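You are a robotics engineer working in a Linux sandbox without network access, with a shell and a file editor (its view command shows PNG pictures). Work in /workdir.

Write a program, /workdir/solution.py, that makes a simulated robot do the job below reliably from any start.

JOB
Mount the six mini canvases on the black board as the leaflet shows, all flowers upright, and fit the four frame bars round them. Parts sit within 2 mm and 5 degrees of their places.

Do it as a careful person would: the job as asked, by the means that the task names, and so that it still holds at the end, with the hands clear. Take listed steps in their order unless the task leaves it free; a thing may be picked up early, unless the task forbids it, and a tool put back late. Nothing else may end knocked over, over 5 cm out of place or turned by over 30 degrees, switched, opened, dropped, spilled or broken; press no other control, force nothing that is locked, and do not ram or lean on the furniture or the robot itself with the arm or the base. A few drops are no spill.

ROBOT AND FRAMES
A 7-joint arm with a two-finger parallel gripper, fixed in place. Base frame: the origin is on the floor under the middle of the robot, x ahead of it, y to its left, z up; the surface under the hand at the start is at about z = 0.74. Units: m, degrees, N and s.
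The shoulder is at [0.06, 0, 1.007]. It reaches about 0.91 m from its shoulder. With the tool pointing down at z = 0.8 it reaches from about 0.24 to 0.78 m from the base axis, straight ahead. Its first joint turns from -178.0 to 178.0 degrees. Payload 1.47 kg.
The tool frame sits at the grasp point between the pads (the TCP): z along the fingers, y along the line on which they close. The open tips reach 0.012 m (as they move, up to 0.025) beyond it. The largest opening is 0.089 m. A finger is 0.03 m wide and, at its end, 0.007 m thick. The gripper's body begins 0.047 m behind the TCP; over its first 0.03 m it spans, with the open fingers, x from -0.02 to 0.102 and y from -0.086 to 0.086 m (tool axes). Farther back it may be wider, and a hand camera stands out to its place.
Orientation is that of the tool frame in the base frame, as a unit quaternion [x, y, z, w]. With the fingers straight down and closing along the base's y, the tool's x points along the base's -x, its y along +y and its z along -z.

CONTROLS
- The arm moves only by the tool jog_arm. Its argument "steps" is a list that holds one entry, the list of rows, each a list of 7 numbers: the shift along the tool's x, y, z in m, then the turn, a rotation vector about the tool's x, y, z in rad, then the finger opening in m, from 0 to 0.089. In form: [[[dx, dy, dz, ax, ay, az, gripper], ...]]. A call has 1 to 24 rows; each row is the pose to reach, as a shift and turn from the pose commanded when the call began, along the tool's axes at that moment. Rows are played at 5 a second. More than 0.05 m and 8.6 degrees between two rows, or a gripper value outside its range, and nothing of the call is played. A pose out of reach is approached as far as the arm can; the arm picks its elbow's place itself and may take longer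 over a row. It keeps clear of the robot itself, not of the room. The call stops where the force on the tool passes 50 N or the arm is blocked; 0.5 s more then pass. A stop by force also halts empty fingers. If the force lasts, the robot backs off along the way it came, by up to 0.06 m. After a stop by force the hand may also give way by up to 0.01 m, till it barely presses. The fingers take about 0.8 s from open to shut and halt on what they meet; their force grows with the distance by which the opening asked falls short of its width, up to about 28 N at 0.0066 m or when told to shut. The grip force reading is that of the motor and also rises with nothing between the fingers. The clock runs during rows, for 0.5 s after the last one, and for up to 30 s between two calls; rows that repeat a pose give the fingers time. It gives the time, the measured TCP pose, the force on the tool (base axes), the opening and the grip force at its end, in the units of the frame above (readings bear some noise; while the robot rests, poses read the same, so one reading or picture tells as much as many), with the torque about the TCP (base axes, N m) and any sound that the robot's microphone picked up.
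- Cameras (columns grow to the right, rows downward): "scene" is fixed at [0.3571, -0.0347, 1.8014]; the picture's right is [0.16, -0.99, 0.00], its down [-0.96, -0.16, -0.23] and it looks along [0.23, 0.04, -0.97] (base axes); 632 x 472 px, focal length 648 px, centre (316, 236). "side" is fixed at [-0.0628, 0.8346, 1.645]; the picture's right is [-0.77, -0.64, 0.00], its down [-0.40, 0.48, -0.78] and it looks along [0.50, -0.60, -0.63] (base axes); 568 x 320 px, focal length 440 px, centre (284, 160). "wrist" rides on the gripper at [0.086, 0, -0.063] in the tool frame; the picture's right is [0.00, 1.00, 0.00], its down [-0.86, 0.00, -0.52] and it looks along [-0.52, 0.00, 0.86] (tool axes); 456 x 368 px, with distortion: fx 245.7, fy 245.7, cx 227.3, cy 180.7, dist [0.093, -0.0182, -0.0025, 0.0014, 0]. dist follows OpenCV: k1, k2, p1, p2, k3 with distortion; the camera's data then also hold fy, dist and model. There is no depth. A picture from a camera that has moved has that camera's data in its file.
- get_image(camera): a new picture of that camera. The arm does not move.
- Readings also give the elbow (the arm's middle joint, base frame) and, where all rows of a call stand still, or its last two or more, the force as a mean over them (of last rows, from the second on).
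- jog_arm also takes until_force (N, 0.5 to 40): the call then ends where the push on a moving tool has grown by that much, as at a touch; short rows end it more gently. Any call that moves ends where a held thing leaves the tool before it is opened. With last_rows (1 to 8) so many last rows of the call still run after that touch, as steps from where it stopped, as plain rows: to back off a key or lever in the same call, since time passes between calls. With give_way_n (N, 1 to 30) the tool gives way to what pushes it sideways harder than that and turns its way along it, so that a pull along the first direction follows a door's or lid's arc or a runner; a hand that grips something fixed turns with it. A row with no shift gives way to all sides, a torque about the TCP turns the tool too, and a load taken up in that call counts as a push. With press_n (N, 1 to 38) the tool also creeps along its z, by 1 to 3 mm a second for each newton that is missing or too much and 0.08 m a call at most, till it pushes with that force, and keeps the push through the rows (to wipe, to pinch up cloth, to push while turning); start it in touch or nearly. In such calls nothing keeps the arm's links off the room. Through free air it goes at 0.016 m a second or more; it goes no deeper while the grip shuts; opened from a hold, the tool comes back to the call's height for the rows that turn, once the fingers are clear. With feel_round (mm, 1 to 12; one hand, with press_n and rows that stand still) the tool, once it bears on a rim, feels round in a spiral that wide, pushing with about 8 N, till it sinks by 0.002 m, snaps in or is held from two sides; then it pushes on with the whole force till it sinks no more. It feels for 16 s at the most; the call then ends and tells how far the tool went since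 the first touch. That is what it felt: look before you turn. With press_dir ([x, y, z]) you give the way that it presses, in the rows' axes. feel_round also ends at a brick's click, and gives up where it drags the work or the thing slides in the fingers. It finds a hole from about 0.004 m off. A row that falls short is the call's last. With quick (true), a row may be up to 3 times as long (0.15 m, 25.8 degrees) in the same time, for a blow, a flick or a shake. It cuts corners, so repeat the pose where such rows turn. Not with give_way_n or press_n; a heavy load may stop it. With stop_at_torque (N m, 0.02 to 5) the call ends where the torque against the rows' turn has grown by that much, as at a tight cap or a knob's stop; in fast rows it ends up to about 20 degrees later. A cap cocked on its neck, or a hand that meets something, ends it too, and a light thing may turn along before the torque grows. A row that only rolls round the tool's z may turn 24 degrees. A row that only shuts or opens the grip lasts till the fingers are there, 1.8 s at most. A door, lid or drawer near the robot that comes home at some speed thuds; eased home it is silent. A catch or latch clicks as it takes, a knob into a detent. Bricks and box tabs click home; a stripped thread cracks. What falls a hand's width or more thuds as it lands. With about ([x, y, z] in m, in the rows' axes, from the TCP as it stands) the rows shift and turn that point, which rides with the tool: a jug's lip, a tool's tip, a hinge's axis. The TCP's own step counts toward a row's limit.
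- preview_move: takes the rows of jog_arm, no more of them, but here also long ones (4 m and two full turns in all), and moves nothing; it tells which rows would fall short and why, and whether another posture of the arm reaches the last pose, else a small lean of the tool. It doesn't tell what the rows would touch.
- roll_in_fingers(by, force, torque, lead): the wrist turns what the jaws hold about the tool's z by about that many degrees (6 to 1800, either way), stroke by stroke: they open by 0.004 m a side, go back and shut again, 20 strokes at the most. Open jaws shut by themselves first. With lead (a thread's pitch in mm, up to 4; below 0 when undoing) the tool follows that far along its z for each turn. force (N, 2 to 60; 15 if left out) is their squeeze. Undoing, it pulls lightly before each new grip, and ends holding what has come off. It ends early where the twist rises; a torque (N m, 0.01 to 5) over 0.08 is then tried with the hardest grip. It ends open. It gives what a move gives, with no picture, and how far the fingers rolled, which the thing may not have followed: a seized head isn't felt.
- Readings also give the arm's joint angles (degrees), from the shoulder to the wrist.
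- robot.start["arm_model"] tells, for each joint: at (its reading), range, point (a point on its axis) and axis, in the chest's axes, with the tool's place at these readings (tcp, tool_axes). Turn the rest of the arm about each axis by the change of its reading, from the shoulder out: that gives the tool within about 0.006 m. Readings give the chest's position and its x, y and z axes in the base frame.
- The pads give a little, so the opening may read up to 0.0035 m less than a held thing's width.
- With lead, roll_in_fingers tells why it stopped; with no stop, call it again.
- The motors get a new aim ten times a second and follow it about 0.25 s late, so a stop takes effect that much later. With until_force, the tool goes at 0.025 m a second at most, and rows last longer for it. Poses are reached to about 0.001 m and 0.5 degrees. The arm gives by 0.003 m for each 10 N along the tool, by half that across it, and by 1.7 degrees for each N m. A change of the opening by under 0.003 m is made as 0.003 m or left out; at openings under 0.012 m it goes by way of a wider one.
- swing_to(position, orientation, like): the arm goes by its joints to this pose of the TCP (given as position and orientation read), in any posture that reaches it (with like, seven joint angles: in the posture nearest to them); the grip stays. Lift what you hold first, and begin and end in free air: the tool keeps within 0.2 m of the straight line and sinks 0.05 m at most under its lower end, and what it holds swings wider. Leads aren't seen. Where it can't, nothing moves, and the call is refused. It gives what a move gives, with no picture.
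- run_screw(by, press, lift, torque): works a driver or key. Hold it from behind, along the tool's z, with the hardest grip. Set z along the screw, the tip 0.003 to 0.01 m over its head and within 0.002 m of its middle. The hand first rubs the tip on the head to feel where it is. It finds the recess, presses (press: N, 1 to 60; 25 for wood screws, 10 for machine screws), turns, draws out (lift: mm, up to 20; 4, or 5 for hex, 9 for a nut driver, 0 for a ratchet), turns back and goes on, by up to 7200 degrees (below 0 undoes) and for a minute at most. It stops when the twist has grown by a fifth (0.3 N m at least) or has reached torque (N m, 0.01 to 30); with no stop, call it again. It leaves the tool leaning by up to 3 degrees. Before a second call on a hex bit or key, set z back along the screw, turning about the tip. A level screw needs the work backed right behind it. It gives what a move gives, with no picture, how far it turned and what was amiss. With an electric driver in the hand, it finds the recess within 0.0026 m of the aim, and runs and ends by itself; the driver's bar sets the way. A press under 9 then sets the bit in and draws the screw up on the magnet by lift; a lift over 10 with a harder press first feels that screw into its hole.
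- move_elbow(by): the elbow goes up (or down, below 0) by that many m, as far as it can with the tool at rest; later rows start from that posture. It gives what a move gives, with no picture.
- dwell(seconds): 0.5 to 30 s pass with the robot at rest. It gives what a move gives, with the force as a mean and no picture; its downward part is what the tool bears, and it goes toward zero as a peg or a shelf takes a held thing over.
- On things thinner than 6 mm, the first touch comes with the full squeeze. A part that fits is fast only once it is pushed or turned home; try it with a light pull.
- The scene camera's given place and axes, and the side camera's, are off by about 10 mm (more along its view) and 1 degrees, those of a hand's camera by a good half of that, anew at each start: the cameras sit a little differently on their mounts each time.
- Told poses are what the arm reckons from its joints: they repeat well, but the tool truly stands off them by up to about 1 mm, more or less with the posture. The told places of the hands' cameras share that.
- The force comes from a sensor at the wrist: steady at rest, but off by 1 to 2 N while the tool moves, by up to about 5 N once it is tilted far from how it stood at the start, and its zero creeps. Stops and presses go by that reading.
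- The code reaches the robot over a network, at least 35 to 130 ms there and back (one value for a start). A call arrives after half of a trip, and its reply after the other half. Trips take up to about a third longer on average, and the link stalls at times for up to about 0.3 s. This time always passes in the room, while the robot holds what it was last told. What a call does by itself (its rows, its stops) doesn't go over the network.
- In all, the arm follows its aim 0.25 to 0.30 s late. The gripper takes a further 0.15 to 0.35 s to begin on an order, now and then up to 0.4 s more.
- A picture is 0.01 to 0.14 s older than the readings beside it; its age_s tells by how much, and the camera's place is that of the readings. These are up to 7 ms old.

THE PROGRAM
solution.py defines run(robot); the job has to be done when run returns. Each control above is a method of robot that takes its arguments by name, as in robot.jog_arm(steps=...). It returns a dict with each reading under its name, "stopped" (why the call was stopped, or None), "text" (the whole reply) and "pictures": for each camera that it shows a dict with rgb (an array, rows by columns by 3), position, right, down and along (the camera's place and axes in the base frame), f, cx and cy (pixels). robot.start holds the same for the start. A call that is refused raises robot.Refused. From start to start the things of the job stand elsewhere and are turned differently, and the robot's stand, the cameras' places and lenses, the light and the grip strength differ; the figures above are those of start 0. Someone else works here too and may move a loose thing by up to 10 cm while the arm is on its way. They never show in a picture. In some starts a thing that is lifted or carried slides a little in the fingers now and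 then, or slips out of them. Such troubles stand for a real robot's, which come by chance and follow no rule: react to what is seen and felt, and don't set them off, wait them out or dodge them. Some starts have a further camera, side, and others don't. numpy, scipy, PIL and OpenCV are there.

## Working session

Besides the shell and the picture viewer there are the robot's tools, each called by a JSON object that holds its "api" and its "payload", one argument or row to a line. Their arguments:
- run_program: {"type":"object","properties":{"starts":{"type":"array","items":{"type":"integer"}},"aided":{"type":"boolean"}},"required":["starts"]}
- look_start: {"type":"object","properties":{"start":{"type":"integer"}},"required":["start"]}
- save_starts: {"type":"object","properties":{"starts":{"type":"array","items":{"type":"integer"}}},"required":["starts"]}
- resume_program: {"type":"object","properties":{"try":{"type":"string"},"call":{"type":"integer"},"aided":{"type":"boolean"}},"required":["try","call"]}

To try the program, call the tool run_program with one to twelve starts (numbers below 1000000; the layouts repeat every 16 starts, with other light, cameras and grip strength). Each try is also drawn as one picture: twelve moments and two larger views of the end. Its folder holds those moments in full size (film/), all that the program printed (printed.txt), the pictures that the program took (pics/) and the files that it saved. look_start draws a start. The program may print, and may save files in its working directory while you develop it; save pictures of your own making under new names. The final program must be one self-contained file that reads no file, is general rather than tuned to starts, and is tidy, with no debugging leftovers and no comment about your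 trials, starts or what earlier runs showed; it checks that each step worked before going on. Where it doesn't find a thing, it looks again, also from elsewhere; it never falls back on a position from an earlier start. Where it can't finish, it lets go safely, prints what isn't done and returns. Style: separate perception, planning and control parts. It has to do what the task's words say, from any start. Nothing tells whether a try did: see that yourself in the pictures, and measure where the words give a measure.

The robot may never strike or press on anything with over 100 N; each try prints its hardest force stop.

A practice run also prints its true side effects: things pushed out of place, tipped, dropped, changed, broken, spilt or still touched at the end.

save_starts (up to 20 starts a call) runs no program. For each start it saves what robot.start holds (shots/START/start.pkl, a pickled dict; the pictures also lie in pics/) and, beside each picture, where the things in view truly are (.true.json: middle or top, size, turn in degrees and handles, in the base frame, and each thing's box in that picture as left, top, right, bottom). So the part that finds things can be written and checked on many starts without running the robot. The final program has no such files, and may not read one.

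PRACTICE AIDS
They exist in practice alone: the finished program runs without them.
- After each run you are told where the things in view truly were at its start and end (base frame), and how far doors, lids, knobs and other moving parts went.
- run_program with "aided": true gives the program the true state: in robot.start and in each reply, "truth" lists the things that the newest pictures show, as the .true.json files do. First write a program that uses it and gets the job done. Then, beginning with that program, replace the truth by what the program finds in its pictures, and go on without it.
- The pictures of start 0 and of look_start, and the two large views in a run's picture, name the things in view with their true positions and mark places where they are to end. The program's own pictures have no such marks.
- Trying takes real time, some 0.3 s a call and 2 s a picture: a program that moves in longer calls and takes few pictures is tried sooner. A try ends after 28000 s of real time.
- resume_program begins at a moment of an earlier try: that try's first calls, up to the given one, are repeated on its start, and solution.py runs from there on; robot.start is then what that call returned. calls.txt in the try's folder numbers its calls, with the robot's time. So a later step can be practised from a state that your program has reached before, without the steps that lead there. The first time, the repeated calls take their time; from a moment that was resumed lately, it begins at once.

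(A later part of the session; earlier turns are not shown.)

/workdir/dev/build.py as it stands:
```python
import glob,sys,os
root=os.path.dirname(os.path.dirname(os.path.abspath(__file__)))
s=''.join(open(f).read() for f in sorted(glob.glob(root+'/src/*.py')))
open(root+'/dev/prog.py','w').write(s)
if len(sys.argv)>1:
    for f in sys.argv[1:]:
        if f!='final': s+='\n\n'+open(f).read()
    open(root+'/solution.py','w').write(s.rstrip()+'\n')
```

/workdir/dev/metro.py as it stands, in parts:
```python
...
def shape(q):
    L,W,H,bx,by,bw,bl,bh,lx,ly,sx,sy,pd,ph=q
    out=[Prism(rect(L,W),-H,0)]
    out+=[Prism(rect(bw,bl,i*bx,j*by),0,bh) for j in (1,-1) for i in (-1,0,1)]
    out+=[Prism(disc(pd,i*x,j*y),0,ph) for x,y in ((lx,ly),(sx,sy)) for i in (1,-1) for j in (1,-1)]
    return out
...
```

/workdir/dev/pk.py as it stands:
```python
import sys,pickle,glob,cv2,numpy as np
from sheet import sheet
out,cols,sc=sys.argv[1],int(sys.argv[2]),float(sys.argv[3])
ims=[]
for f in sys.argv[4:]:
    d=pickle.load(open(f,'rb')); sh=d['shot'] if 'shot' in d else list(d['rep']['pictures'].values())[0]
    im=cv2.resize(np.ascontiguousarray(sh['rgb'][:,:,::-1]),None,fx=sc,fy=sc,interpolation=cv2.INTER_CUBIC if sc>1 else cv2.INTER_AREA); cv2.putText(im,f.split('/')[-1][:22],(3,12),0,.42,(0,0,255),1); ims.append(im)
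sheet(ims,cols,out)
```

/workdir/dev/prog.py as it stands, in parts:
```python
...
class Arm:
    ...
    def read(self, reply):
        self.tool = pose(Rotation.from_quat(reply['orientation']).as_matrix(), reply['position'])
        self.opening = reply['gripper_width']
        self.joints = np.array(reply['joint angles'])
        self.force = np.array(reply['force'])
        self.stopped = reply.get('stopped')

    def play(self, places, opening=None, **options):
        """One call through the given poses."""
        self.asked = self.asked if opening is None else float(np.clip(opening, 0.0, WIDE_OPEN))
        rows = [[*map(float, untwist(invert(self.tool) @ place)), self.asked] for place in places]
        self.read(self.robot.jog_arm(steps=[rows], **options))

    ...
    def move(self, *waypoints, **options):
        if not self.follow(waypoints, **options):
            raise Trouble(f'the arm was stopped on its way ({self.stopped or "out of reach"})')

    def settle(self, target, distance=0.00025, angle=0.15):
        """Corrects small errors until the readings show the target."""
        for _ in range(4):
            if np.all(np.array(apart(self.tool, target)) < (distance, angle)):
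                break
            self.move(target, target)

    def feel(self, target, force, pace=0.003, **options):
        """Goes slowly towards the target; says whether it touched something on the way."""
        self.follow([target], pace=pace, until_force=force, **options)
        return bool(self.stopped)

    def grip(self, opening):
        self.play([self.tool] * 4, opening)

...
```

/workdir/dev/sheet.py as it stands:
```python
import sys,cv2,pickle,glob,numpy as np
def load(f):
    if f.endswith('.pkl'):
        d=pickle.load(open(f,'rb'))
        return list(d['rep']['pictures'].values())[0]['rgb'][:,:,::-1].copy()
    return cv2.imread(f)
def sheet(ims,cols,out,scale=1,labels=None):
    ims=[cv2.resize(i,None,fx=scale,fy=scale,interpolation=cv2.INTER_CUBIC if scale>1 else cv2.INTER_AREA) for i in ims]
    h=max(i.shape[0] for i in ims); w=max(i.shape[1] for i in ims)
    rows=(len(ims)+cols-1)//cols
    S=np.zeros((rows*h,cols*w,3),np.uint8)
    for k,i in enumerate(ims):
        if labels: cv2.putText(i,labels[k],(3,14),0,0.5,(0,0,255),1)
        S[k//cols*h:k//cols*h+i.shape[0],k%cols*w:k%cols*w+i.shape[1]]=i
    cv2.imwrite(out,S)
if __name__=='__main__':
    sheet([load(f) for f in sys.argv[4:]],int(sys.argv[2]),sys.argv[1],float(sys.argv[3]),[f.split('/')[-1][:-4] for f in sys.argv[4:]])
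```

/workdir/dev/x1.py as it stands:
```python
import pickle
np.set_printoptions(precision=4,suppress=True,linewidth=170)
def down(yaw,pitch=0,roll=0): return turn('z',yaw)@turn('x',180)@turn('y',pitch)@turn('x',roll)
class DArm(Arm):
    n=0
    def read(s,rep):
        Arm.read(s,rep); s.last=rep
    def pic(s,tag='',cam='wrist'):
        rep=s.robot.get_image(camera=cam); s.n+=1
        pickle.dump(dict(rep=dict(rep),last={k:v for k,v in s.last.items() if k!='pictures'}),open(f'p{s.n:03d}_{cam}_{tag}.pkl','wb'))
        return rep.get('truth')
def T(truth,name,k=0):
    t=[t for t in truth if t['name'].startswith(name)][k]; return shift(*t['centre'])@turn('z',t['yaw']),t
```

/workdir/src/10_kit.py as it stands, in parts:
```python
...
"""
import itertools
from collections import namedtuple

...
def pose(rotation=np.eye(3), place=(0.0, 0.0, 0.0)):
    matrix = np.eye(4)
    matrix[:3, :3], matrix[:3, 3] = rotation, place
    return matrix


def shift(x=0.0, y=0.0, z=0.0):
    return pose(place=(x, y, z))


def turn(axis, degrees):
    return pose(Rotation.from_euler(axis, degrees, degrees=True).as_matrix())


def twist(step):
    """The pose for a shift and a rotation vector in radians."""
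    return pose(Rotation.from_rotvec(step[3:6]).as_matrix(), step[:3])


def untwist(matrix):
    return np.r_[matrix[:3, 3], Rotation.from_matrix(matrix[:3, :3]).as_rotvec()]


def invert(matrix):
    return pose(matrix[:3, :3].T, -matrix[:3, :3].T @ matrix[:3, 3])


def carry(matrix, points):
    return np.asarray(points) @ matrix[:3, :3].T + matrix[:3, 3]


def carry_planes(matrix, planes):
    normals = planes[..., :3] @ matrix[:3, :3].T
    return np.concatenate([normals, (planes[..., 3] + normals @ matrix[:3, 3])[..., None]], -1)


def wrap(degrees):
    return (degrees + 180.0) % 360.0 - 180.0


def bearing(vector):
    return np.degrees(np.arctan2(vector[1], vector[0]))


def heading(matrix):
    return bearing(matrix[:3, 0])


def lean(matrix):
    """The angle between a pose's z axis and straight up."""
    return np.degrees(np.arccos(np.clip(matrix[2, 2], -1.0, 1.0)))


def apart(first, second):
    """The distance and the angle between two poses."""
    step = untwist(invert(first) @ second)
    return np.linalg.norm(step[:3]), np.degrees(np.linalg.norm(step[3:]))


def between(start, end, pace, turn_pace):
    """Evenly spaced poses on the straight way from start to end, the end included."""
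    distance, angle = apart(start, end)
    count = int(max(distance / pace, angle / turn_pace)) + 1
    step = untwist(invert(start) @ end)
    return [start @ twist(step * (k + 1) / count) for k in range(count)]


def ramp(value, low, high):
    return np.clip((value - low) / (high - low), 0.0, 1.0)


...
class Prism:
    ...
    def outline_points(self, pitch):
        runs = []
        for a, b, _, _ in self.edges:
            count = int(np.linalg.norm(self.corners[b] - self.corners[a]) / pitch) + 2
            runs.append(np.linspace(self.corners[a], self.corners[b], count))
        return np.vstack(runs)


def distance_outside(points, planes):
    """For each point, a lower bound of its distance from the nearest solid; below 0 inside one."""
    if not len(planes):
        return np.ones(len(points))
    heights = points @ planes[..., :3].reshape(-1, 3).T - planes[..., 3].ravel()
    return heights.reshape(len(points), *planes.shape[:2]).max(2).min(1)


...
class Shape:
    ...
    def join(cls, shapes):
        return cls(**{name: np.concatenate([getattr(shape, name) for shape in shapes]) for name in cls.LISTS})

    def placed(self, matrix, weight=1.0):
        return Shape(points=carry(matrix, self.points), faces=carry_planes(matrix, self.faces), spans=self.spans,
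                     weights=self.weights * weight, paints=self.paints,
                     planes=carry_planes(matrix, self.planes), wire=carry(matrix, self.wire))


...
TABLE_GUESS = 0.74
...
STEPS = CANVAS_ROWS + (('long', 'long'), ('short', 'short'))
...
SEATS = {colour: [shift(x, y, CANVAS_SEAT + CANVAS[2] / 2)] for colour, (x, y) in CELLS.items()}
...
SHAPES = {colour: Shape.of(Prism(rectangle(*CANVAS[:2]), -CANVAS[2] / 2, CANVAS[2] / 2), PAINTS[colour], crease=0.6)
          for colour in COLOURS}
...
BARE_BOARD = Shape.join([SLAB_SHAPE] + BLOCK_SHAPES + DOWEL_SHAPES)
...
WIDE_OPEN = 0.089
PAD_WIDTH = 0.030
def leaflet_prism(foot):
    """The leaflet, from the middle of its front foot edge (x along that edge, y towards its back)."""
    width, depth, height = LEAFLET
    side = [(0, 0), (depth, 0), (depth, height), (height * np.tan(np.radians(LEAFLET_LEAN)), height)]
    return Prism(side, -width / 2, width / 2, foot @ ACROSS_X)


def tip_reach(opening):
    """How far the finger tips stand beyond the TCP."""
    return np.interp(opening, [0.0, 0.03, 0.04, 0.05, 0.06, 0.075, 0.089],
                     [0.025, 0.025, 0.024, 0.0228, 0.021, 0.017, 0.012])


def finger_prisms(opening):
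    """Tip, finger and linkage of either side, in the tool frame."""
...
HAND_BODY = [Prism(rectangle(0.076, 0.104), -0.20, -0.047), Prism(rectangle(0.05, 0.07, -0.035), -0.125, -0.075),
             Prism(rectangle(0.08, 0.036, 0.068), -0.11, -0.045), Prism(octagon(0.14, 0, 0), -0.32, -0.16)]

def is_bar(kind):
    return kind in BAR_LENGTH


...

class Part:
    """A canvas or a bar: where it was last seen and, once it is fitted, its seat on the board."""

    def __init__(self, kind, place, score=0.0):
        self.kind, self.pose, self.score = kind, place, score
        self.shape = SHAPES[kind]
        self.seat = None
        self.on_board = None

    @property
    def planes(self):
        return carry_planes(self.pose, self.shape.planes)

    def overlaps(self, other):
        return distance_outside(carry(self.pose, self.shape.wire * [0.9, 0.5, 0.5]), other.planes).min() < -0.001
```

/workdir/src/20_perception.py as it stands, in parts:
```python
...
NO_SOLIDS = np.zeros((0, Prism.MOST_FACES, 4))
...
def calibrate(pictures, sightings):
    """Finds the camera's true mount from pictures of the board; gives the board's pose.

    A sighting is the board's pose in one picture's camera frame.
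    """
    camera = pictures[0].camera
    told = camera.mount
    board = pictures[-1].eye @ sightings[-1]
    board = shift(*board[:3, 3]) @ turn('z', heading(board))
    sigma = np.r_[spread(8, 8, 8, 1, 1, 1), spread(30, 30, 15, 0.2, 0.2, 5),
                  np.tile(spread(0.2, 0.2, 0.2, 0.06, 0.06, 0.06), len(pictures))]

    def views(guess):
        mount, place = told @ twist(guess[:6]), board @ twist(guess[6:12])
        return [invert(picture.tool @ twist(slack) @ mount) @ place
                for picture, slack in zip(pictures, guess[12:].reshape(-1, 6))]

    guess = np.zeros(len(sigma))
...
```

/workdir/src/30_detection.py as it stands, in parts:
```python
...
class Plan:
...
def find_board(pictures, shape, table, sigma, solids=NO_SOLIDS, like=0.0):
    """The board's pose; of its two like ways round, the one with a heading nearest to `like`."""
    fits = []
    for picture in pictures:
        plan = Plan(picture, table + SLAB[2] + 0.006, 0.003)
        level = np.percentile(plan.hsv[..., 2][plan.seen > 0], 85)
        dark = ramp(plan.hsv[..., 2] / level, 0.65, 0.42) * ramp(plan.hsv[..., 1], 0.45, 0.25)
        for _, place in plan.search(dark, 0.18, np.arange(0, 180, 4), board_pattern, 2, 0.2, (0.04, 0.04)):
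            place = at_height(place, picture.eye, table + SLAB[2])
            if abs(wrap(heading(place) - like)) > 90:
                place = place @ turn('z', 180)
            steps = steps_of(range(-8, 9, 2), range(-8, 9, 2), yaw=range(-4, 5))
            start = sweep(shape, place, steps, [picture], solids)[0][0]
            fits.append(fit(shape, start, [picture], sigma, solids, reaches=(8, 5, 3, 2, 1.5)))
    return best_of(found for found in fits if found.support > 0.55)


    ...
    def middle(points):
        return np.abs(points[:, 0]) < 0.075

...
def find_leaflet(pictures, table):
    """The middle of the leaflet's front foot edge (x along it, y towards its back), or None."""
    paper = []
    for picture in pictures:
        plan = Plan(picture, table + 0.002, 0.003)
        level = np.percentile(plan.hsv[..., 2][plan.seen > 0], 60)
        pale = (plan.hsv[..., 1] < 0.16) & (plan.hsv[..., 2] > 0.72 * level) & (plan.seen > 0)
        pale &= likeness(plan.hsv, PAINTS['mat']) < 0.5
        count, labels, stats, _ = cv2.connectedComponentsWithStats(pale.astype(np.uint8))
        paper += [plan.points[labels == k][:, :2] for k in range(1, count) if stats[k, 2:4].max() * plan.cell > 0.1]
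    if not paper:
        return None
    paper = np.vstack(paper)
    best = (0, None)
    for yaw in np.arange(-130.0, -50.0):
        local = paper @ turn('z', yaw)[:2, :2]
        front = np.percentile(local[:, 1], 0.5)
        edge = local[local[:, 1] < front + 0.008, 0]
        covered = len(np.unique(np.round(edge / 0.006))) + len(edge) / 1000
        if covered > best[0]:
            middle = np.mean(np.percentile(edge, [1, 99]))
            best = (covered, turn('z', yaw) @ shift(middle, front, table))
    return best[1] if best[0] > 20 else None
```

View /workdir/view/a.png

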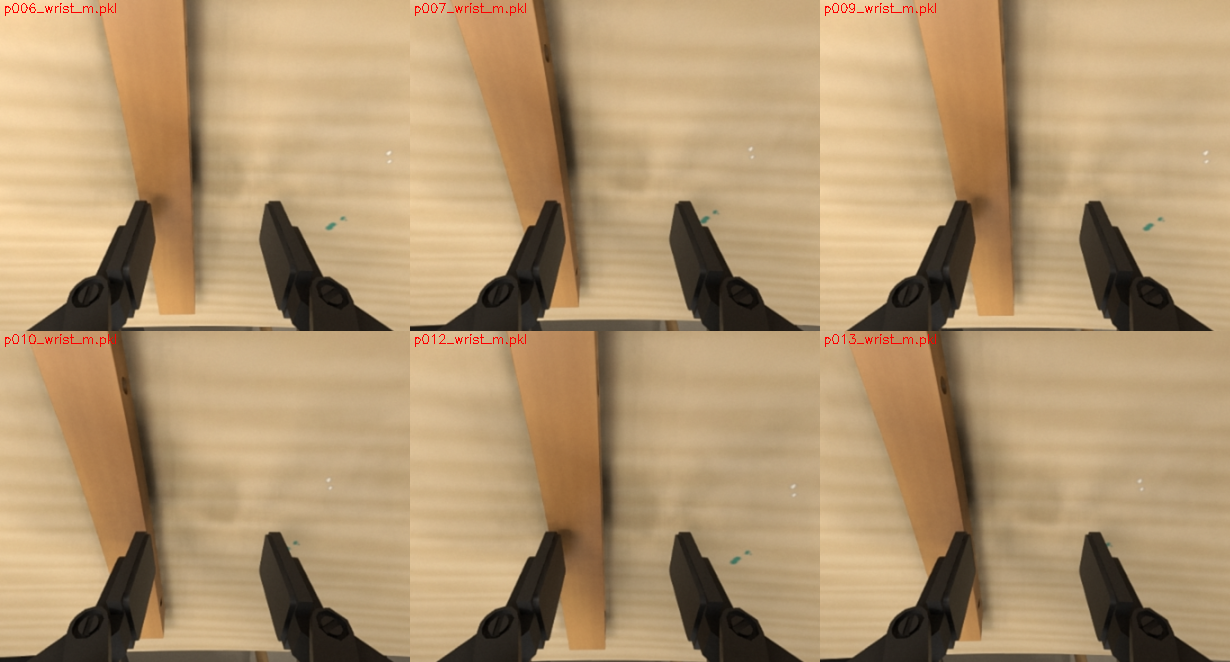

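```bash
cd /workdir; cat > dev/x2.py <<'E'
def bar(a):
    tr=a.pic('s','wrist'); c=[t for t in tr if 'long' in t['name']]
    if not c: print('not seen'); return None
    t=min(c,key=lambda t:np.linalg.norm(np.array(t['centre'])-a.tool[:3,3])); print('  bar',t['centre'],t['yaw'],t['tilt'],t['foot_top_z']); return t
def drag(a,p,name,d=(.008,0,0)):
    a.move(shift(z=.03)@p); a.move(shift(z=.01)@p); f0=a.force; a.feel(shift(z=-.004)@p,3); q=a.tool
    a.play([q]*6,press_n=8); print(name,'z',a.tool[2,3],a.force-f0)
    for k in range(2):
        a.play(between(a.tool,shift(*d)@a.tool,.002,5)); print('   ',a.force-f0)
    a.move(shift(z=.06)@a.tool)
def run(robot):
    a=DArm(robot); a.asked=.02
    p=shift(.37,-.2,.74+.008+.023)@down(0)
    drag(a,p,'bar on table')
    a.move(shift(z=.05)@p)
    # roll test: how far can it roll
    P=shift(.37,-.215,.74)
    held=invert(P)@p
    for f in (40,45,50,53,56,59,62):
        t=P@turn('x',f)@held
        a.move(shift(z=.025)@t); f0=a.force; hit=a.feel(shift(z=-.004)@t,3,pace=.002); a.play([a.tool]*6,press_n=3,press_dir=[*map(float,a.tool[:3,:3].T@[0,0,-1])])
        print(f,hit,(a.tool[:3,3]-t[:3,3])*1000,a.force-f0,a.last['wrist_torque'],a.joints); 
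        if f in (45,56): a.pic('m'); a.pic('m','side') if 'side' in robot.start['pictures'] else a.pic('m','scene')
        a.move(shift(z=.025)@t)
E
cd dev; python3 build.py x1.py x2.py; sed -n 7,12p ../runs/008_start9/calls.txt
```

```text
7 12.2 s jog_arm
8 13.4 s jog_arm
9 13.4 s get_image
10 15.0 s jog_arm
11 16.0 s jog_arm
12 17.9 s jog_arm
```

{"api": "resume_program", "payload": {
  "try": "008_start9",
  "call": 10,
  "aided": true
}}

```text
start 9: the program ran to its end; ended at 73 s after 40 calls; force stops 0; side effects: ff far is still touched; picture: runs/009_start9/film.png
truly, at the start (base frame, m): backing board middle [0.54, 0.071, 0.753], turned -13.0 degrees; blue mini canvas middle [0.655, 0.34, 0.753], turned -90.0 degrees; teal mini canvas middle [0.555, 0.26, 0.753], turned 92.0 degrees; green mini canvas middle [0.655, 0.42, 0.753], turned -92.0 degrees; yellow mini canvas middle [0.555, 0.34, 0.753], turned -90.0 degrees; orange mini canvas middle [0.475, 0.419, 0.75], turned 82.0 degrees; pink mini canvas middle [0.655, 0.26, 0.753], turned 92.0 degrees; long frame bar middle [0.508, -0.074, 0.751], turned 174.0 degrees; short frame bar middle [0.615, -0.175, 0.761], turned -180.0 degrees; long frame bar middle [0.615, -0.225, 0.761], turned 0.0 degrees; short frame bar middle [0.615, -0.275, 0.761], turned 0.0 degrees; frame bar board middle [0.615, -0.2, 0.743], turned -90.0 degrees; red painting t-shirt middle [0.556, -0.478, 0.775], its own corners (two of the hem, then the upper outer ends) [[0.497, -0.503, 0.741], [0.547, -0.456, 0.741], [0.662, -0.489, 0.741], [0.581, -0.518, 0.741]], the middle of its top edge [0.572, -0.5, 0.817], 17% lying open
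truly, at the end (base frame, m): backing board middle [0.54, 0.071, 0.753], turned -13.0 degrees; blue mini canvas middle [0.655, 0.34, 0.753], turned -90.0 degrees; teal mini canvas middle [0.555, 0.26, 0.753], turned 92.0 degrees; green mini canvas middle [0.655, 0.42, 0.753], turned -92.0 degrees; yellow mini canvas middle [0.555, 0.34, 0.753], turned -90.0 degrees; orange mini canvas middle [0.475, 0.419, 0.75], turned 82.0 degrees; pink mini canvas middle [0.655, 0.26, 0.753], turned 92.0 degrees; long frame bar middle [0.369, -0.215, 0.781], turned -180.0 degrees; short frame bar middle [0.618, -0.175, 0.761], turned 180.0 degrees; long frame bar middle [0.618, -0.225, 0.761], turned 0.0 degrees; short frame bar middle [0.618, -0.275, 0.761], turned 0.0 degrees; frame bar board middle [0.618, -0.2, 0.743], turned -90.0 degrees; red painting t-shirt middle [0.556, -0.478, 0.775], its own corners (two of the hem, then the upper outer ends) [[0.497, -0.503, 0.741], [0.547, -0.456, 0.741], [0.662, -0.489, 0.741], [0.581, -0.518, 0.741]], the middle of its top edge [0.572, -0.5, 0.817], 17% lying open
bar on table z 0.7733 [-1.5  1.2  5.6]
    [-2.4 -0.3  5.9]
    [-4.2 -0.5  6.3]
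40 True [-0.1    -0.0643 -0.7892] [0.2 0.  1.8] [-0.05, 0.08, 0.07] [-29.9  27.9 -20.9 119.1  34.9  73.1 -73.5]
45 True [ 0.1    -0.5863 -0.1269] [-0.2  0.9  4.5] [-0.11, 0.0, 0.03] [-32.8  31.8 -20.1 114.5  35.7  79.1 -74.5]
50 True [0.4    0.5056 1.7829] [-0.7  0.9  3.4] [-0.08, 0.07, 0.04] [-35.9  35.8 -18.9 109.9  36.7  85.2 -75.6]
53 True [ 0.1    -0.0695  2.8642] [-0.7  0.6  4. ] [-0.06, 0.07, 0.06] [-37.6  38.  -18.2 107.3  36.7  88.2 -76.1]
56 True [0.6    0.3123 3.6295] [0.  0.5 3.9] [-0.07, 0.12, 0.14] [-39.5  40.5 -17.2 104.2  37.   91.8 -76.2]
59 True [ 0.3    -0.6534  4.6763] [-0.3  0.4  3.8] [-0.04, 0.06, 0.06] [-41.4  43.  -16.3 101.3  37.1  95.  -76.4]
62 True [0.1    0.2293 8.6022] [-0.7  0.8  4. ] [-0.26, 0.08, 0.02] [-42.8  44.5 -15.6  99.3  37.2  97.8 -76.3]
```

```bash
cd /workdir; cat > dev/x2.py <<'E'
def bar(a):
    tr=a.pic('s','wrist'); c=[t for t in tr if 'long' in t['name']]
    t=min(c,key=lambda t:np.linalg.norm(np.array(t['centre'])-a.tool[:3,3])); return t
def topple(a,roll,depth,gap,sign):
    t=bar(a); h=t['foot_top_z'][1]-.74; w=.03 if h<.022 else .016; h=.046-w
    yaw=min((t['yaw'],t['yaw']+180),key=lambda y:abs(wrap(y)))
    g=shift(*t['centre'][:2],.74+h+.025-depth)@down(yaw)
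    a.move(shift(z=.03)@g,opening=w+.014); a.move(g); a.settle(g); a.grip(0); wd=a.opening
    a.move(shift(z=.02)@g)
    P=shift(.34,-.15,.74); T=P@turn('x',roll*sign)@shift(0,sign*w/2,h+.025-depth)@down(0)
    a.move(shift(z=.02)@T); a.move(shift(z=.008)@T)
    a.feel(shift(z=-.004)@T,3,pace=.002); dn=[*map(float,a.tool[:3,:3].T@[0,0,-1])]
    a.play([a.tool]*5,press_n=2,press_dir=dn); z=(a.tool[2,3]-T[2,3])*1000
    a.grip(w+gap); a.pic('m'); f=a.force
    a.move(shift(0,-sign*.035,0)@a.tool,pace=.003); a.move(shift(0,-sign*.01,.04)@a.tool); a.move(shift(.34,-.15,.87)@down(0))
    e=bar(a); print('w',w,wd,'roll',roll,'depth',depth,'gap',gap,'dz %.1f'%z,f,'tilt',t['tilt'],'->',e['tilt'],e['centre'],e['yaw'],flush=True)
    return abs(e['tilt']-t['tilt'])>45
def run(robot):
    a=DArm(robot); a.asked=.02
    p=shift(.34,-.15,.74+.008+.023)@down(0)
    a.move(shift(z=.08)@p); a.move(shift(z=.015)@p); a.feel(shift(z=-.003)@p,3); a.grip(.045); a.move(shift(z=.09)@p)
    for roll,depth,gap in ((48,.009,.003),(53,.008,.003),(43,.010,.003),(48,.012,.003),(48,.007,.003),(48,.009,.005),(38,.011,.003)):
        if topple(a,roll,depth,gap,1): topple(a,42,.010,.006,-1)
E
cd dev; python3 build.py x1.py x2.py
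```

```text
(no output)
```

{"api": "resume_program", "payload": {
  "try": "008_start9",
  "call": 8,
  "aided": true
}}

```text
start 9: the program ran to its end; ended at 204 s after 157 calls; force stops 0; side effects: none; picture: runs/010_start9/film.png
truly, at the start (base frame, m): backing board middle [0.54, 0.071, 0.753], turned -13.0 degrees; blue mini canvas middle [0.655, 0.34, 0.753], turned -90.0 degrees; teal mini canvas middle [0.555, 0.26, 0.753], turned 92.0 degrees; green mini canvas middle [0.655, 0.42, 0.753], turned -92.0 degrees; yellow mini canvas middle [0.555, 0.34, 0.753], turned -90.0 degrees; orange mini canvas middle [0.475, 0.419, 0.75], turned 82.0 degrees; pink mini canvas middle [0.655, 0.26, 0.753], turned 92.0 degrees; long frame bar middle [0.508, -0.074, 0.751], turned 174.0 degrees; short frame bar middle [0.615, -0.175, 0.761], turned -180.0 degrees; long frame bar middle [0.615, -0.225, 0.761], turned 0.0 degrees; short frame bar middle [0.615, -0.275, 0.761], turned 0.0 degrees; frame bar board middle [0.615, -0.2, 0.743], turned -90.0 degrees; red painting t-shirt middle [0.556, -0.478, 0.775], its own corners (two of the hem, then the upper outer ends) [[0.497, -0.503, 0.741], [0.547, -0.456, 0.741], [0.662, -0.489, 0.741], [0.581, -0.518, 0.741]], the middle of its top edge [0.572, -0.5, 0.817], 17% lying open
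truly, at the end (base frame, m): backing board middle [0.54, 0.071, 0.753], turned -13.0 degrees; blue mini canvas middle [0.655, 0.34, 0.753], turned -90.0 degrees; teal mini canvas middle [0.555, 0.26, 0.753], turned 92.0 degrees; green mini canvas middle [0.655, 0.42, 0.753], turned -92.0 degrees; yellow mini canvas middle [0.555, 0.34, 0.753], turned -90.0 degrees; orange mini canvas middle [0.475, 0.419, 0.75], turned 82.0 degrees; pink mini canvas middle [0.655, 0.26, 0.753], turned 92.0 degrees; long frame bar middle [0.341, -0.146, 0.748], turned -179.0 degrees; short frame bar middle [0.615, -0.175, 0.761], turned -180.0 degrees; long frame bar middle [0.615, -0.225, 0.761], turned 0.0 degrees; short frame bar middle [0.615, -0.275, 0.761], turned 0.0 degrees; frame bar board middle [0.615, -0.2, 0.743], turned -90.0 degrees; red painting t-shirt middle [0.556, -0.478, 0.775], its own corners (two of the hem, then the upper outer ends) [[0.497, -0.503, 0.741], [0.547, -0.456, 0.741], [0.662, -0.489, 0.741], [0.581, -0.518, 0.741]], the middle of its top edge [0.572, -0.5, 0.817], 17% lying open
w 0.03 0.03 roll 48 depth 0.009 gap 0.003 dz 0.1 [0.4 0.8 2.4] tilt 90 -> 90 [0.34, -0.142, 0.748] 180.0
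w 0.03 0.03 roll 53 depth 0.008 gap 0.003 dz 2.8 [0.6 0.6 0.7] tilt 90 -> 90 [0.341, -0.14, 0.748] -180.0
w 0.03 0.03 roll 43 depth 0.01 gap 0.003 dz -0.1 [0.1 0.3 3.6] tilt 90 -> 90 [0.339, -0.157, 0.748] -180.0
w 0.03 0.03 roll 48 depth 0.012 gap 0.003 dz 1.8 [0.2 1.  2.5] tilt 90 -> 90 [0.341, -0.138, 0.748] 179.0
w 0.03 0.03 roll 48 depth 0.007 gap 0.003 dz 0.1 [0.2 0.  2.7] tilt 90 -> 0 [0.34, -0.158, 0.755] 180.0
w 0.016 0.0159 roll 42 depth 0.01 gap 0.006 dz -0.3 [0.2 0.  0. ] tilt 0 -> 90 [0.34, -0.136, 0.748] 180.0
w 0.03 0.03 roll 48 depth 0.009 gap 0.005 dz -0.1 [0.6 1.1 2.4] tilt 90 -> 90 [0.339, -0.141, 0.748] -180.0
w 0.03 0.03 roll 38 depth 0.011 gap 0.003 dz 0.3 [0.3 0.1 2.9] tilt 90 -> 90 [0.341, -0.146, 0.748] -179.0
```

```bash
cd /workdir; python3 - <<'E'
import pickle,glob
for f in sorted(glob.glob('runs/010_start9/p*_m.pkl')):
    d=pickle.load(open(f,'rb')); t=[t for t in d['rep']['truth'] if 'long' in t['name'] and t['centre'][0]<.4][0]
    print(d['last']['gripper_width'],d['last']['position'],t['centre'],t['tilt'],t['foot_top_z'])
E
python3 dev/pk.py view/a.png 3 1.0 $(ls runs/010_start9/p*wrist_[m].pkl | sed -n '1p;2p;5p')
```

```text
0.0329 [0.3399, -0.164, 0.7729] [0.34, -0.142, 0.748] 90 [0.74, 0.756]
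0.0333 [0.3402, -0.1671, 0.7745] [0.341, -0.14, 0.748] 90 [0.74, 0.756]
0.0333 [0.3401, -0.1603, 0.7725] [0.339, -0.143, 0.755] 53 [0.74, 0.771]
0.0329 [0.3396, -0.1606, 0.7729] [0.341, -0.138, 0.748] 90 [0.74, 0.756]
0.0329 [0.3401, -0.1653, 0.7736] [0.34, -0.145, 0.756] 47 [0.74, 0.772]
0.0226 [0.3398, -0.1259, 0.7779] [0.34, -0.144, 0.756] 49 [0.74, 0.772]
0.0352 [0.34, -0.1637, 0.7725] [0.339, -0.141, 0.748] 90 [0.74, 0.756]
0.0333 [0.3404, -0.1571, 0.7727] [0.341, -0.142, 0.755] 57 [0.74, 0.77]
```

View /workdir/view/a.png

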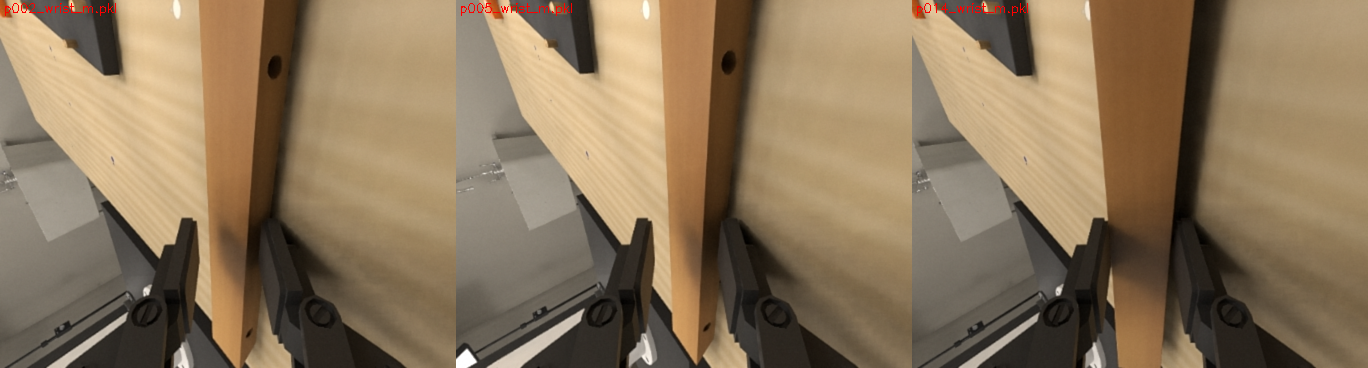

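```bash
cd /workdir
python3 - <<'E'
import pickle,numpy as np
for s in (0,3,7,12):
    d=pickle.load(open(f'/workdir/shots/{s}/start.pkl','rb'))
    if s==0: print(d.keys()); print({k:(v if k!='joints' else v) for k,v in d['arm_model'].items()})
    print(d['chest position'],d['position'],d['joint angles'],d['chest axes'][0])
E
python3 - <<'E'
import json,glob
for s in range(16):
    d=json.load(open(f'/workdir/shots/{s}/pics/000_scene.true.json')); d=d if isinstance(d,list) else d['things']
    print(s,[(t['name'][:9],t['centre'][:2],t.get('yaw')) for t in d if 'board' in t['name'] or 'float' in t['name']])
E
```

```text
dict_keys(['stopped', 'text', 'clock', 'position', 'orientation', 'force', 'wrist_torque', 'gripper_width', 'grasp_force', 'joint angles', 'elbow', 'chest position', 'chest axes', 'pictures', 'arm_model'])
{'at': [-98.0, -50.48, 65.36, 123.61, 44.73, 85.07, 131.32], 'range': [[-175.0, 175.0], [-116.0, 118.0], [-175.0, 175.0], [-3.0, 181.0], [-175.0, 175.0], [-95.0, 178.0], [-175.0, 175.0]], 'point': [[0.06, 0.0, 0.0], [0.06, 0.0, 0.0], [0.0914, 0.2238, 0.1865], [0.1368, 0.2034, 0.2033], [0.4066, -0.0199, 0.2293], [0.4066, -0.0199, 0.2293], [0.457, -0.0769, 0.1324]], 'axis': [[0.0, 0.0, 1.0], [0.9903, -0.1391, 0.0], [0.1073, 0.7639, 0.6364], [0.4934, 0.5148, -0.7011], [0.6594, -0.747, -0.0844], [0.7497, 0.6618, 0.0002], [0.0011, -0.0009, -1.0]], 'slides': [False, False, False, False, False, False, False], 'tcp': [0.4571, -0.0771, -0.0174], 'tool_axes': [[-1.0, -0.0019, -0.0011], [-0.0019, 1.0, -0.0009], [0.0011, -0.0009, -1.0]]}
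[0.0001, -0.0002, 1.0069] [0.4574, -0.0767, 0.9896] [-98.0, -50.5, 65.4, 123.6, 44.7, 85.1, 131.3] [1.0, 0.0004, 0.0]
[0.0001, 0.0002, 1.007] [0.4199, 0.3297, 1.0533] [40.7, 1.7, 1.8, 100.7, -0.1, 77.6, -137.5] [1.0, 0.0, 0.0]
[-0.0, 0.0, 1.0071] [0.4595, -0.0551, 1.0561] [-94.4, -46.1, 60.0, 114.6, 38.7, 92.5, 137.5] [1.0, 0.0004, 0.0]
[-0.0001, -0.0001, 1.0072] [0.4066, -0.0269, 1.0713] [72.4, -50.8, -48.7, 121.4, -35.9, 96.1, -147.7] [1.0, 0.0004, 0.0]
0 [('backing b', [0.604, 0.009], -176.0), ('frame bar', [0.607, -0.235], -87.0)]
1 [('backing b', [0.578, -0.009], -170.0), ('mini canv', [0.62, 0.288], -93.0)]
2 [('backing b', [0.619, -0.007], -91.0), ('mini canv', [0.607, 0.279], -88.0)]
3 [('backing b', [0.513, -0.045], 17.0), ('mini canv', [0.605, 0.24], -90.0)]
4 [('backing b', [0.526, 0.022], -1.0), ('mini canv', [0.605, 0.29], -90.0)]
5 [('backing b', [0.608, 0.002], -92.0), ('mini canv', [0.605, 0.29], -90.0)]
6 [('backing b', [0.678, -0.053], -91.0), ('frame bar', [0.652, -0.328], -83.0)]
7 [('backing b', [0.658, 0.004], 86.0), ('frame bar', [0.593, -0.251], -91.0)]
8 [('backing b', [0.59, -0.035], -96.0), ('mini canv', [0.655, 0.24], -90.0)]
9 [('backing b', [0.54, 0.071], -13.0), ('frame bar', [0.615, -0.2], -90.0)]
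10 [('backing b', [0.68, 0.004], -177.0), ('mini canv', [0.655, 0.29], -90.0)]
11 [('backing b', [0.615, -0.04], -90.0), ('frame bar', [0.614, -0.297], -88.0)]
12 [('backing b', [0.642, -0.051], -96.0)]
13 [('backing b', [0.624, 0.013], -86.0), ('frame bar', [0.611, -0.237], -93.0)]
14 [('backing b', [0.582, 0.101], 168.0), ('mini canv', [0.658, 0.383], -90.0)]
15 [('backing b', [0.575, 0.002], 15.0), ('frame bar', [0.615, -0.25], -90.0)]
```

```bash
cd /workdir; python3 - <<'E'
s=open('src/10_kit.py').read()
old=s[s.index('class Part:'):]
new='''class Part:
    """A canvas or a bar: where it was last seen and, once it is fitted, its seat on the board."""

    def __init__(self, kind, place, score=0.0):
        self.kind, self.pose, self.score = kind, place, score
        self.shape = SHAPES[kind]
        self.seat = None

    @property
    def planes(self):
        return carry_planes(self.pose, self.shape.planes)

    @property
    def wire(self):
        return carry(self.pose, self.shape.wire)

    @property
    def is_upright(self):
        return lean(self.pose) < 45

    def rest(self):
        """The quarter turn that brings the part's uppermost face to z, and its size in those axes."""
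        turns = [turn('x', angle) for angle in (0, 90, 180, -90)] + [turn('y', angle) for angle in (90, -90)]
        best = min(turns, key=lambda option: lean(self.pose @ option))
        return best, np.abs(np.ptp(self.shape.wire, axis=0) @ best[:3, :3])

    def overlaps(self, other):
        return distance_outside(carry(self.pose, self.shape.wire * [0.9, 0.5, 0.5]), other.planes).min() < -0.001


'''
s=s.replace(old,new)
s=s.replace('''def wrap(degrees)''','''def down(yaw, pitch=0.0):
    """The tool with its fingers down and its x axis heading along yaw; pitch leans the fingers that way."""
    return turn('z', yaw) @ turn('x', 180) @ turn('y', pitch)


def level(matrix):
    return shift(*matrix[:3, 3]) @ turn('z', heading(matrix))


def wrap(degrees)''')
s=s.replace('''def is_bar(kind)''','''@functools.lru_cache
def hand_solids(millimetres):
    """Points on the hand and its faces in the tool frame, at an opening."""
    fingers = finger_prisms(millimetres / 1000)
    points = [prism.outline_points(0.006) for prism in fingers] + [prism.outline_points(0.02) for prism in HAND_BODY]
    return np.vstack(points), np.array([prism.planes for prism in fingers + HAND_BODY])


def is_bar(kind)''')
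s=s.replace('import itertools\n','import functools\nimport itertools\n')
open('src/10_kit.py','w').write(s)
s=open('src/30_detection.py').read()
s=s.replace('level = np.percentile','bright = np.percentile').replace('[..., 2] / level','[..., 2] / bright').replace('0.72 * level','0.72 * bright')
open('src/30_detection.py','w').write(s)
s=open('src/20_perception.py').read()
s=s.replace('''    board = pictures[-1].eye @ sightings[-1]
    board = shift(*board[:3, 3]) @ turn('z', heading(board))
''','''    board = level(pictures[-1].eye @ sightings[-1])
''')
open('src/20_perception.py','w').write(s)
E
cat > src/40_planning.py <<'E'
# ======================================================================================
# Planning
# ======================================================================================

WRIST_LENGTH, WRIST_OFFSET, ARM_LENGTH = 0.247, 0.076, 0.649
MOST_WINDING = 172.0
CARRY_HEIGHT = 0.065
HOVER = 0.045
PITCHES = (0, 8, -8, 16, -16, 24, -24, 32)

Grasp = namedtuple('Grasp', 'hold width opening cost')  # hold: the tool's pose in the part's frame
Load = namedtuple('Load', 'shape in_tool')


def winding(tool):
    """About how far the arm's last joint is turned from its middle."""
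    return wrap(bearing(tool[:3, 3]) - heading(tool))


def grasp_options(part, offsets=None):
    """Ways to take a part from above. A bar is best held where the camera sees one of its ends."""
    rest, size = part.rest()
    depth = min(0.014, size[2] - 0.004)
    for yaw in (0, 90, 180, 270):
        length, width = size[1::-1] if yaw % 180 else size[:2]
        if width > 0.075:
            continue
        best = max(length / 2 - 0.085, 0.0)
        choices = [(best + step, cost) for step, cost in ((0, 0), (0.02, 1), (-0.03, 4), (-0.06, 6), (0.04, 5))]
        if not is_bar(part.kind):
            choices = [(0.0, 0), (0.012, 2), (-0.012, 2)]
        if offsets is not None:
            choices = [(offset, 0) for offset in offsets]
        for (offset, cost), pitch in itertools.product(choices, PITCHES):
            tips = size[2] / 2 - depth + PAD_WIDTH / 2 * abs(np.sin(np.radians(pitch)))
            hold = rest @ turn('z', yaw) @ shift(offset, 0, tips) @ down(0, pitch) @ shift(z=-tip_reach(width))
            yield Grasp(hold, width, None, cost + (pitch / 11) ** 2 + 2 * (width > 0.06))


class Planner:
    """Chooses views, grasps and routes that are in reach and clear of what the scene holds."""

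    def __init__(self, shoulder, scene):
        self.shoulder, self.scene = np.array(shoulder), scene

    def reach_left(self, tool):
        wrist = tool[:3, 3] - WRIST_LENGTH * tool[:3, 2] - self.shoulder
        along = wrist @ tool[:3, 2]
        across = np.linalg.norm(wrist - along * tool[:3, 2])
        folded = np.linalg.norm(wrist[:2]) - 0.19
        return min(ARM_LENGTH - np.hypot(along, across - WRIST_OFFSET), folded)

    def effort(self, tool):
        """How awkward a working pose is for the arm; infinite where it can't be had."""
        left = min(self.reach_left(tool), self.reach_left(shift(z=HOVER) @ tool))
        if left < 0.004 or abs(winding(tool)) > MOST_WINDING:
            return np.inf
        return 3 * ramp(left, 0.03, 0.0) + (winding(tool) / 130) ** 4

    def clearance(self, tool, opening, things):
        """The hand's distance from the table, the leaflet and the things, given as planes and points."""
        points, planes = hand_solids(round(opening * 1000))
        points = carry(tool, points)
        solids, wire = things
        near = wire[np.linalg.norm(wire - tool[:3, 3], axis=1) < 0.07]
        low = points[points[:, 2] < wire[:, 2].max(initial=0.0) + 0.02]
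        return min(points[:, 2].min() - self.scene.table + 0.003, self.leaflet_distance(points) - 0.008,
                   distance_outside(low, solids).min(initial=1.0),
                   distance_outside(near, carry_planes(tool, planes)).min(initial=1.0))

    def leaflet_distance(self, points):
        if self.scene.leaflet is None:
            return 1.0
        return distance_outside(points, leaflet_prism(self.scene.leaflet).planes[None]).min()

    def is_open_air(self, tool, opening, load=None):
        points = carry(tool, hand_solids(round(opening * 1000))[0])
        if load:
            points = np.vstack([points, carry(tool @ load.in_tool, load.shape.wire)])
        return self.reach_left(tool) > 0.002 and self.leaflet_distance(points) > 0.008

    def view(self, target, distance, mount, aside=(0, 0, 0), yaw=0.0, pitch=None):
        """A tool pose from which the camera, moved aside by so much, looks at the target; or None."""
        radius = np.linalg.norm(target[:2])
        pitch = np.interp(radius, (0.35, 0.6, 0.85), (5, 24, 36)) if pitch is None else pitch
        for more, farther in itertools.product((0, 8, -8, 16, -16, -24), (0, 0.04)):
            turned = down(bearing(target) + yaw, pitch + more)
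            sight = np.array([0.0, -0.08, 1.0]) * (distance + farther)
            tool = shift(*(target + aside - carry(turned @ mount, sight))) @ turned
            if self.reach_left(tool) > 0.015 and self.is_open_air(tool, WIDE_OPEN):
                return tool
        return None

    def with_opening(self, grasp, part, things):
        """The grasp with the widest opening that lets the fingers down round the part; or None."""
        tool = part.pose @ grasp.hold
        for play, cost in ((0.008, 0), (0.005, 1), (0.003, 4), (0.002, 8)):
            opening = min(grasp.width + 2 * play, WIDE_OPEN)
            gap = min(self.clearance(shift(z=lift) @ tool, width, things)
                      for lift, width in ((0, opening), (0, grasp.width), (0.012, opening), (HOVER, opening)))
            if gap > min(play / 2, 0.0025):
                return grasp._replace(opening=opening, cost=grasp.cost + cost)
        return None

    def transfer(self, part, goals, offsets=None):
        """The best grasp with which a part can be taken and set down at one of the goals, and that goal's index."""
        things = self.scene.things(without=part)
        options = []
        for grasp in grasp_options(part, offsets):
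            cost = grasp.cost + self.effort(part.pose @ grasp.hold)
            options += [(cost + self.effort(goal @ grasp.hold), index, grasp) for index, goal in enumerate(goals)]
        best = (np.inf, None, None)
        for cost, index, grasp in sorted(options, key=lambda option: option[0]):
            if cost >= best[0]:
                break
            if self.can_release(goals[index] @ grasp.hold, grasp.width, things):
                opened = self.with_opening(grasp, part, things)
                if opened and cost + opened.cost - grasp.cost < best[0]:
                    best = (cost + opened.cost - grasp.cost, opened, index)
        return best[1:]

    def can_release(self, tool, width, things):
        return all(self.clearance(shift(z=lift) @ tool, width + 0.004, things) > 0.0005 for lift in (0, 0.012, HOVER))

    def travel_height(self, tool, opening, load):
        """The height of the TCP at which the hand and its load pass over everything on the table."""
        points = carry(tool, hand_solids(round(opening * 1000))[0])
        if load:
            points = np.vstack([points, carry(tool @ load.in_tool, load.shape.wire)])
        return tool[2, 3] - points[:, 2].min() + self.scene.table + CARRY_HEIGHT

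    def route(self, start, last_joint, goal, opening, load=None):
        """Waypoints up, across and down to the goal; the hand turns midway, drawn in as far as needed."""
        ends = [shift(z=max(self.travel_height(end, opening, load) - end[2, 3], 0.0)) @ end for end in (start, goal)]
        places = np.array([(bearing(end[:3, 3]), np.linalg.norm(end[:2, 3]), end[2, 3]) for end in ends])
        wound = last_joint + wrap(winding(start) - last_joint), winding(goal)
        if abs(wound[1] - wound[0]) > 330 and abs(wound[0] + wrap(wound[1] - wound[0])) < 185:
            wound = wound[0], wound[0] + wrap(wound[1] - wound[0])
        tilts = [turn('z', -heading(end)) @ pose(end[:3, :3]) for end in ends]
        turning = abs(wound[1] - wound[0])
        count = int(max(apart(*ends)[0] / 0.04, turning / 7, apart(*tilts)[1] / 7)) + 1
        best = (np.inf, None)
        for radius, rise in itertools.product((1.0, 0.62, 0.54, 0.46), (0.0, 0.05)):
            way = []
            steps = count + 8 * (radius < 1 or rise > 0)
            for share in np.linspace(0, 1, steps + 1):
                azimuth, out, height = places[0] + share * (places[1] - places[0])
                midway = ramp(min(share, 1 - share), 0.0, 0.25)
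                turned = ramp(share, 0.15, 0.85)
                place = turn('z', azimuth) @ shift(out - midway * max(out - radius, 0.0), 0, height + midway * rise)
                tilt = tilts[0] @ twist(turned * untwist(invert(tilts[0]) @ tilts[1]))
                way.append(place @ turn('z', -np.interp(turned, (0, 1), wound)) @ tilt)
            blocked = sum(not self.is_open_air(tool, opening, load) for tool in way)
            if blocked < best[0]:
                best = (blocked, way)
            if not blocked:
                break
        return best[1] + [goal]


E
cat > src/35_scene.py <<'E'
class Scene:
    """What the pictures have shown so far."""

    def __init__(self):
        self.table = TABLE_GUESS
        self.board = None
        self.leaflet = None
        self.parts = []

    def loose(self, kind=None):
        return [part for part in self.parts if part.seat is None and kind in (None, part.kind)]

    def fitted(self, kind=None):
        return [part for part in self.parts if part.seat is not None and kind in (None, part.kind)]

    def free_seats(self, kind):
        return [seat for seat in SEATS[kind] if all(part.seat is not seat for part in self.fitted(kind))]

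    def things(self, without=None):
        """The faces of the board and the parts, and points along their edges."""
        shapes = [part.shape.placed(part.pose) for part in self.parts if part is not without]
        shapes += [] if self.board is None else [BARE_BOARD.placed(self.board)]
        return (np.concatenate([NO_SOLIDS] + [shape.planes for shape in shapes]),
                np.vstack([np.zeros((0, 3))] + [shape.wire for shape in shapes]))


E
cat > dev/t2.py <<'E'
from off import *
import json
def truth_scene(s):
    T={}
    for f in glob.glob(f'../shots/{s}/pics/*.true.json'):
        d=json.load(open(f)); d=d if isinstance(d,list) else d['things']
        for t in d: T[(t['name'],tuple(t.get('centre',())))]=t
    sc=Scene()
    for (n,c),t in T.items():
        if 'yaw' not in t: continue
        P=shift(*c)@turn('z',t['yaw'])
        if n.startswith('backing'):
            sc.board=shift(0,0,.754-c[2])@P
            if sc.board[0,1]<0: sc.board=sc.board@turn('z',180)
        elif n.startswith('float'): sc.leaflet=P@shift(0,-.0965,-.133)
        elif n.endswith('mini canvas') or n.endswith('frame bar'): sc.parts.append(Part(n.split()[0],P))
    return sc
if __name__=='__main__':
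  for s in range(16):
    sc=truth_scene(s); pl=Planner((.06,0,1.007),sc); t0=time.time(); out=[]
    for kind in sum(STEPS,()):
        L=sc.loose(kind)
        if not L: out.append('?'); continue
        p=L[0]; seats=sc.free_seats(kind)
        g,i=pl.transfer(p,[sc.board@x for x in seats])
        if g is None: out.append(kind+':NONE'); i=0
        else:
            a,b=p.pose@g.hold,sc.board@seats[i]@g.hold; load=Load(p.shape,invert(g.hold))
            way=pl.route(a,winding(a),shift(z=.03)@b,g.width,load); bl=sum(not pl.is_open_air(w,g.width,load) for w in way)
            out.append(f'{180-lean(a):.0f}/{g.width*1e3:.0f}+{(g.opening-g.width)*500:.0f}/{g.cost:.0f}'+('!%d'%bl if bl else ''))
        p.seat=seats[i]; p.pose=sc.board@p.seat
    print(s,sc.leaflet is not None,' '.join(out),round(time.time()-t0,1))
E
cd dev; python3 build.py; python3 t2.py
```

```text
0 False 0/50+8/0 0/50+8/0 8/50+8/1 0/50+8/0 0/50+8/0 0/50+8/0 0/16+3/4 0/16+8/0 0/16+8/0 0/16+8/0 0.2
1 False 0/50+8/0 0/50+8/0 8/50+8/1 0/50+8/0 0/50+8/0 0/50+8/0 0/16+8/0 0/16+8/0 0/16+8/0 0/16+8/0 0.2
2 False 0/50+8/0 0/70+8/2 0/50+8/0 0/70+8/2 0/50+8/0 0/50+8/0 0/16+8/0 0/16+8/0 0/16+8/0 0/16+8/0 0.2
3 False 0/50+8/0 0/50+8/0 0/50+8/0 0/50+8/0 0/50+8/0 0/50+8/0 0/16+8/0 0/16+8/0 0/16+8/0 8/16+8/1 0.2
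4 False 0/50+8/0 0/50+8/0 0/50+8/0 0/50+8/0 0/50+8/0 0/50+8/0 0/16+8/0 0/16+8/0 0/16+8/0 0/16+8/0 0.2
5 False 0/50+8/0 0/50+8/0 8/50+8/1 0/50+8/0 0/50+8/0 0/50+8/0 0/16+8/0 0/16+8/0 0/16+8/0 0/16+8/0 0.1
6 False 0/50+8/0 0/50+8/0 8/50+8/1 8/50+8/1 0/50+8/0 0/50+8/0 0/16+5/1 24/16+8/5 8/16+8/1 16/16+8/2 0.2
7 False 0/50+8/0 0/50+8/0 8/50+8/1 0/70+8/2 0/50+8/0 0/50+8/0 0/16+8/0 0/16+8/0 0/16+8/0 0/16+8/0 0.1
8 False 0/50+8/0 0/50+8/0 8/50+8/1 0/70+8/2 0/50+8/0 0/50+8/0 0/16+8/0 8/16+8/1 0/16+8/0 8/16+8/1 0.1
9 False 0/50+8/0 0/50+8/0 8/50+8/1 0/50+8/0 0/50+8/0 0/50+8/0 0/16+8/0 0/16+8/0 0/16+8/0 0/16+8/0 0.1
10 False 8/50+8/1 0/50+8/0 16/50+8/2 0/50+8/0 0/50+8/0 0/50+8/0 0/16+8/0 0/16+8/0 0/16+8/0 short:NONE 0.1
11 False 0/50+8/0 0/50+8/0 0/50+8/0 0/50+8/0 0/50+8/0 0/50+8/0 0/16+8/0 0/16+8/1 0/16+8/0 8/16+8/1 0.2
12 False 0/50+8/0 0/50+8/0 0/50+8/0 0/50+8/0 0/50+8/0 0/50+8/0 0/16+5/1 0/16+8/0 0/16+8/0 0/16+8/0 0.2
13 False 0/50+8/0 0/50+8/0 8/50+8/1 0/50+8/0 0/50+8/0 0/50+8/0 0/16+8/0 0/16+8/0 0/16+8/0 0/16+8/0 0.1
14 False 16/50+8/2 0/50+8/0 24/50+8/5 8/50+8/1 0/50+8/0 0/50+8/0 0/16+8/0 0/16+8/0 0/16+8/0 0/16+8/0 0.2
15 False 0/50+8/0 0/50+8/0 8/50+8/1 0/50+8/0 0/50+8/0 0/50+8/0 0/16+8/0 0/16+8/0 0/16+8/0 0/16+8/0 0.2
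```

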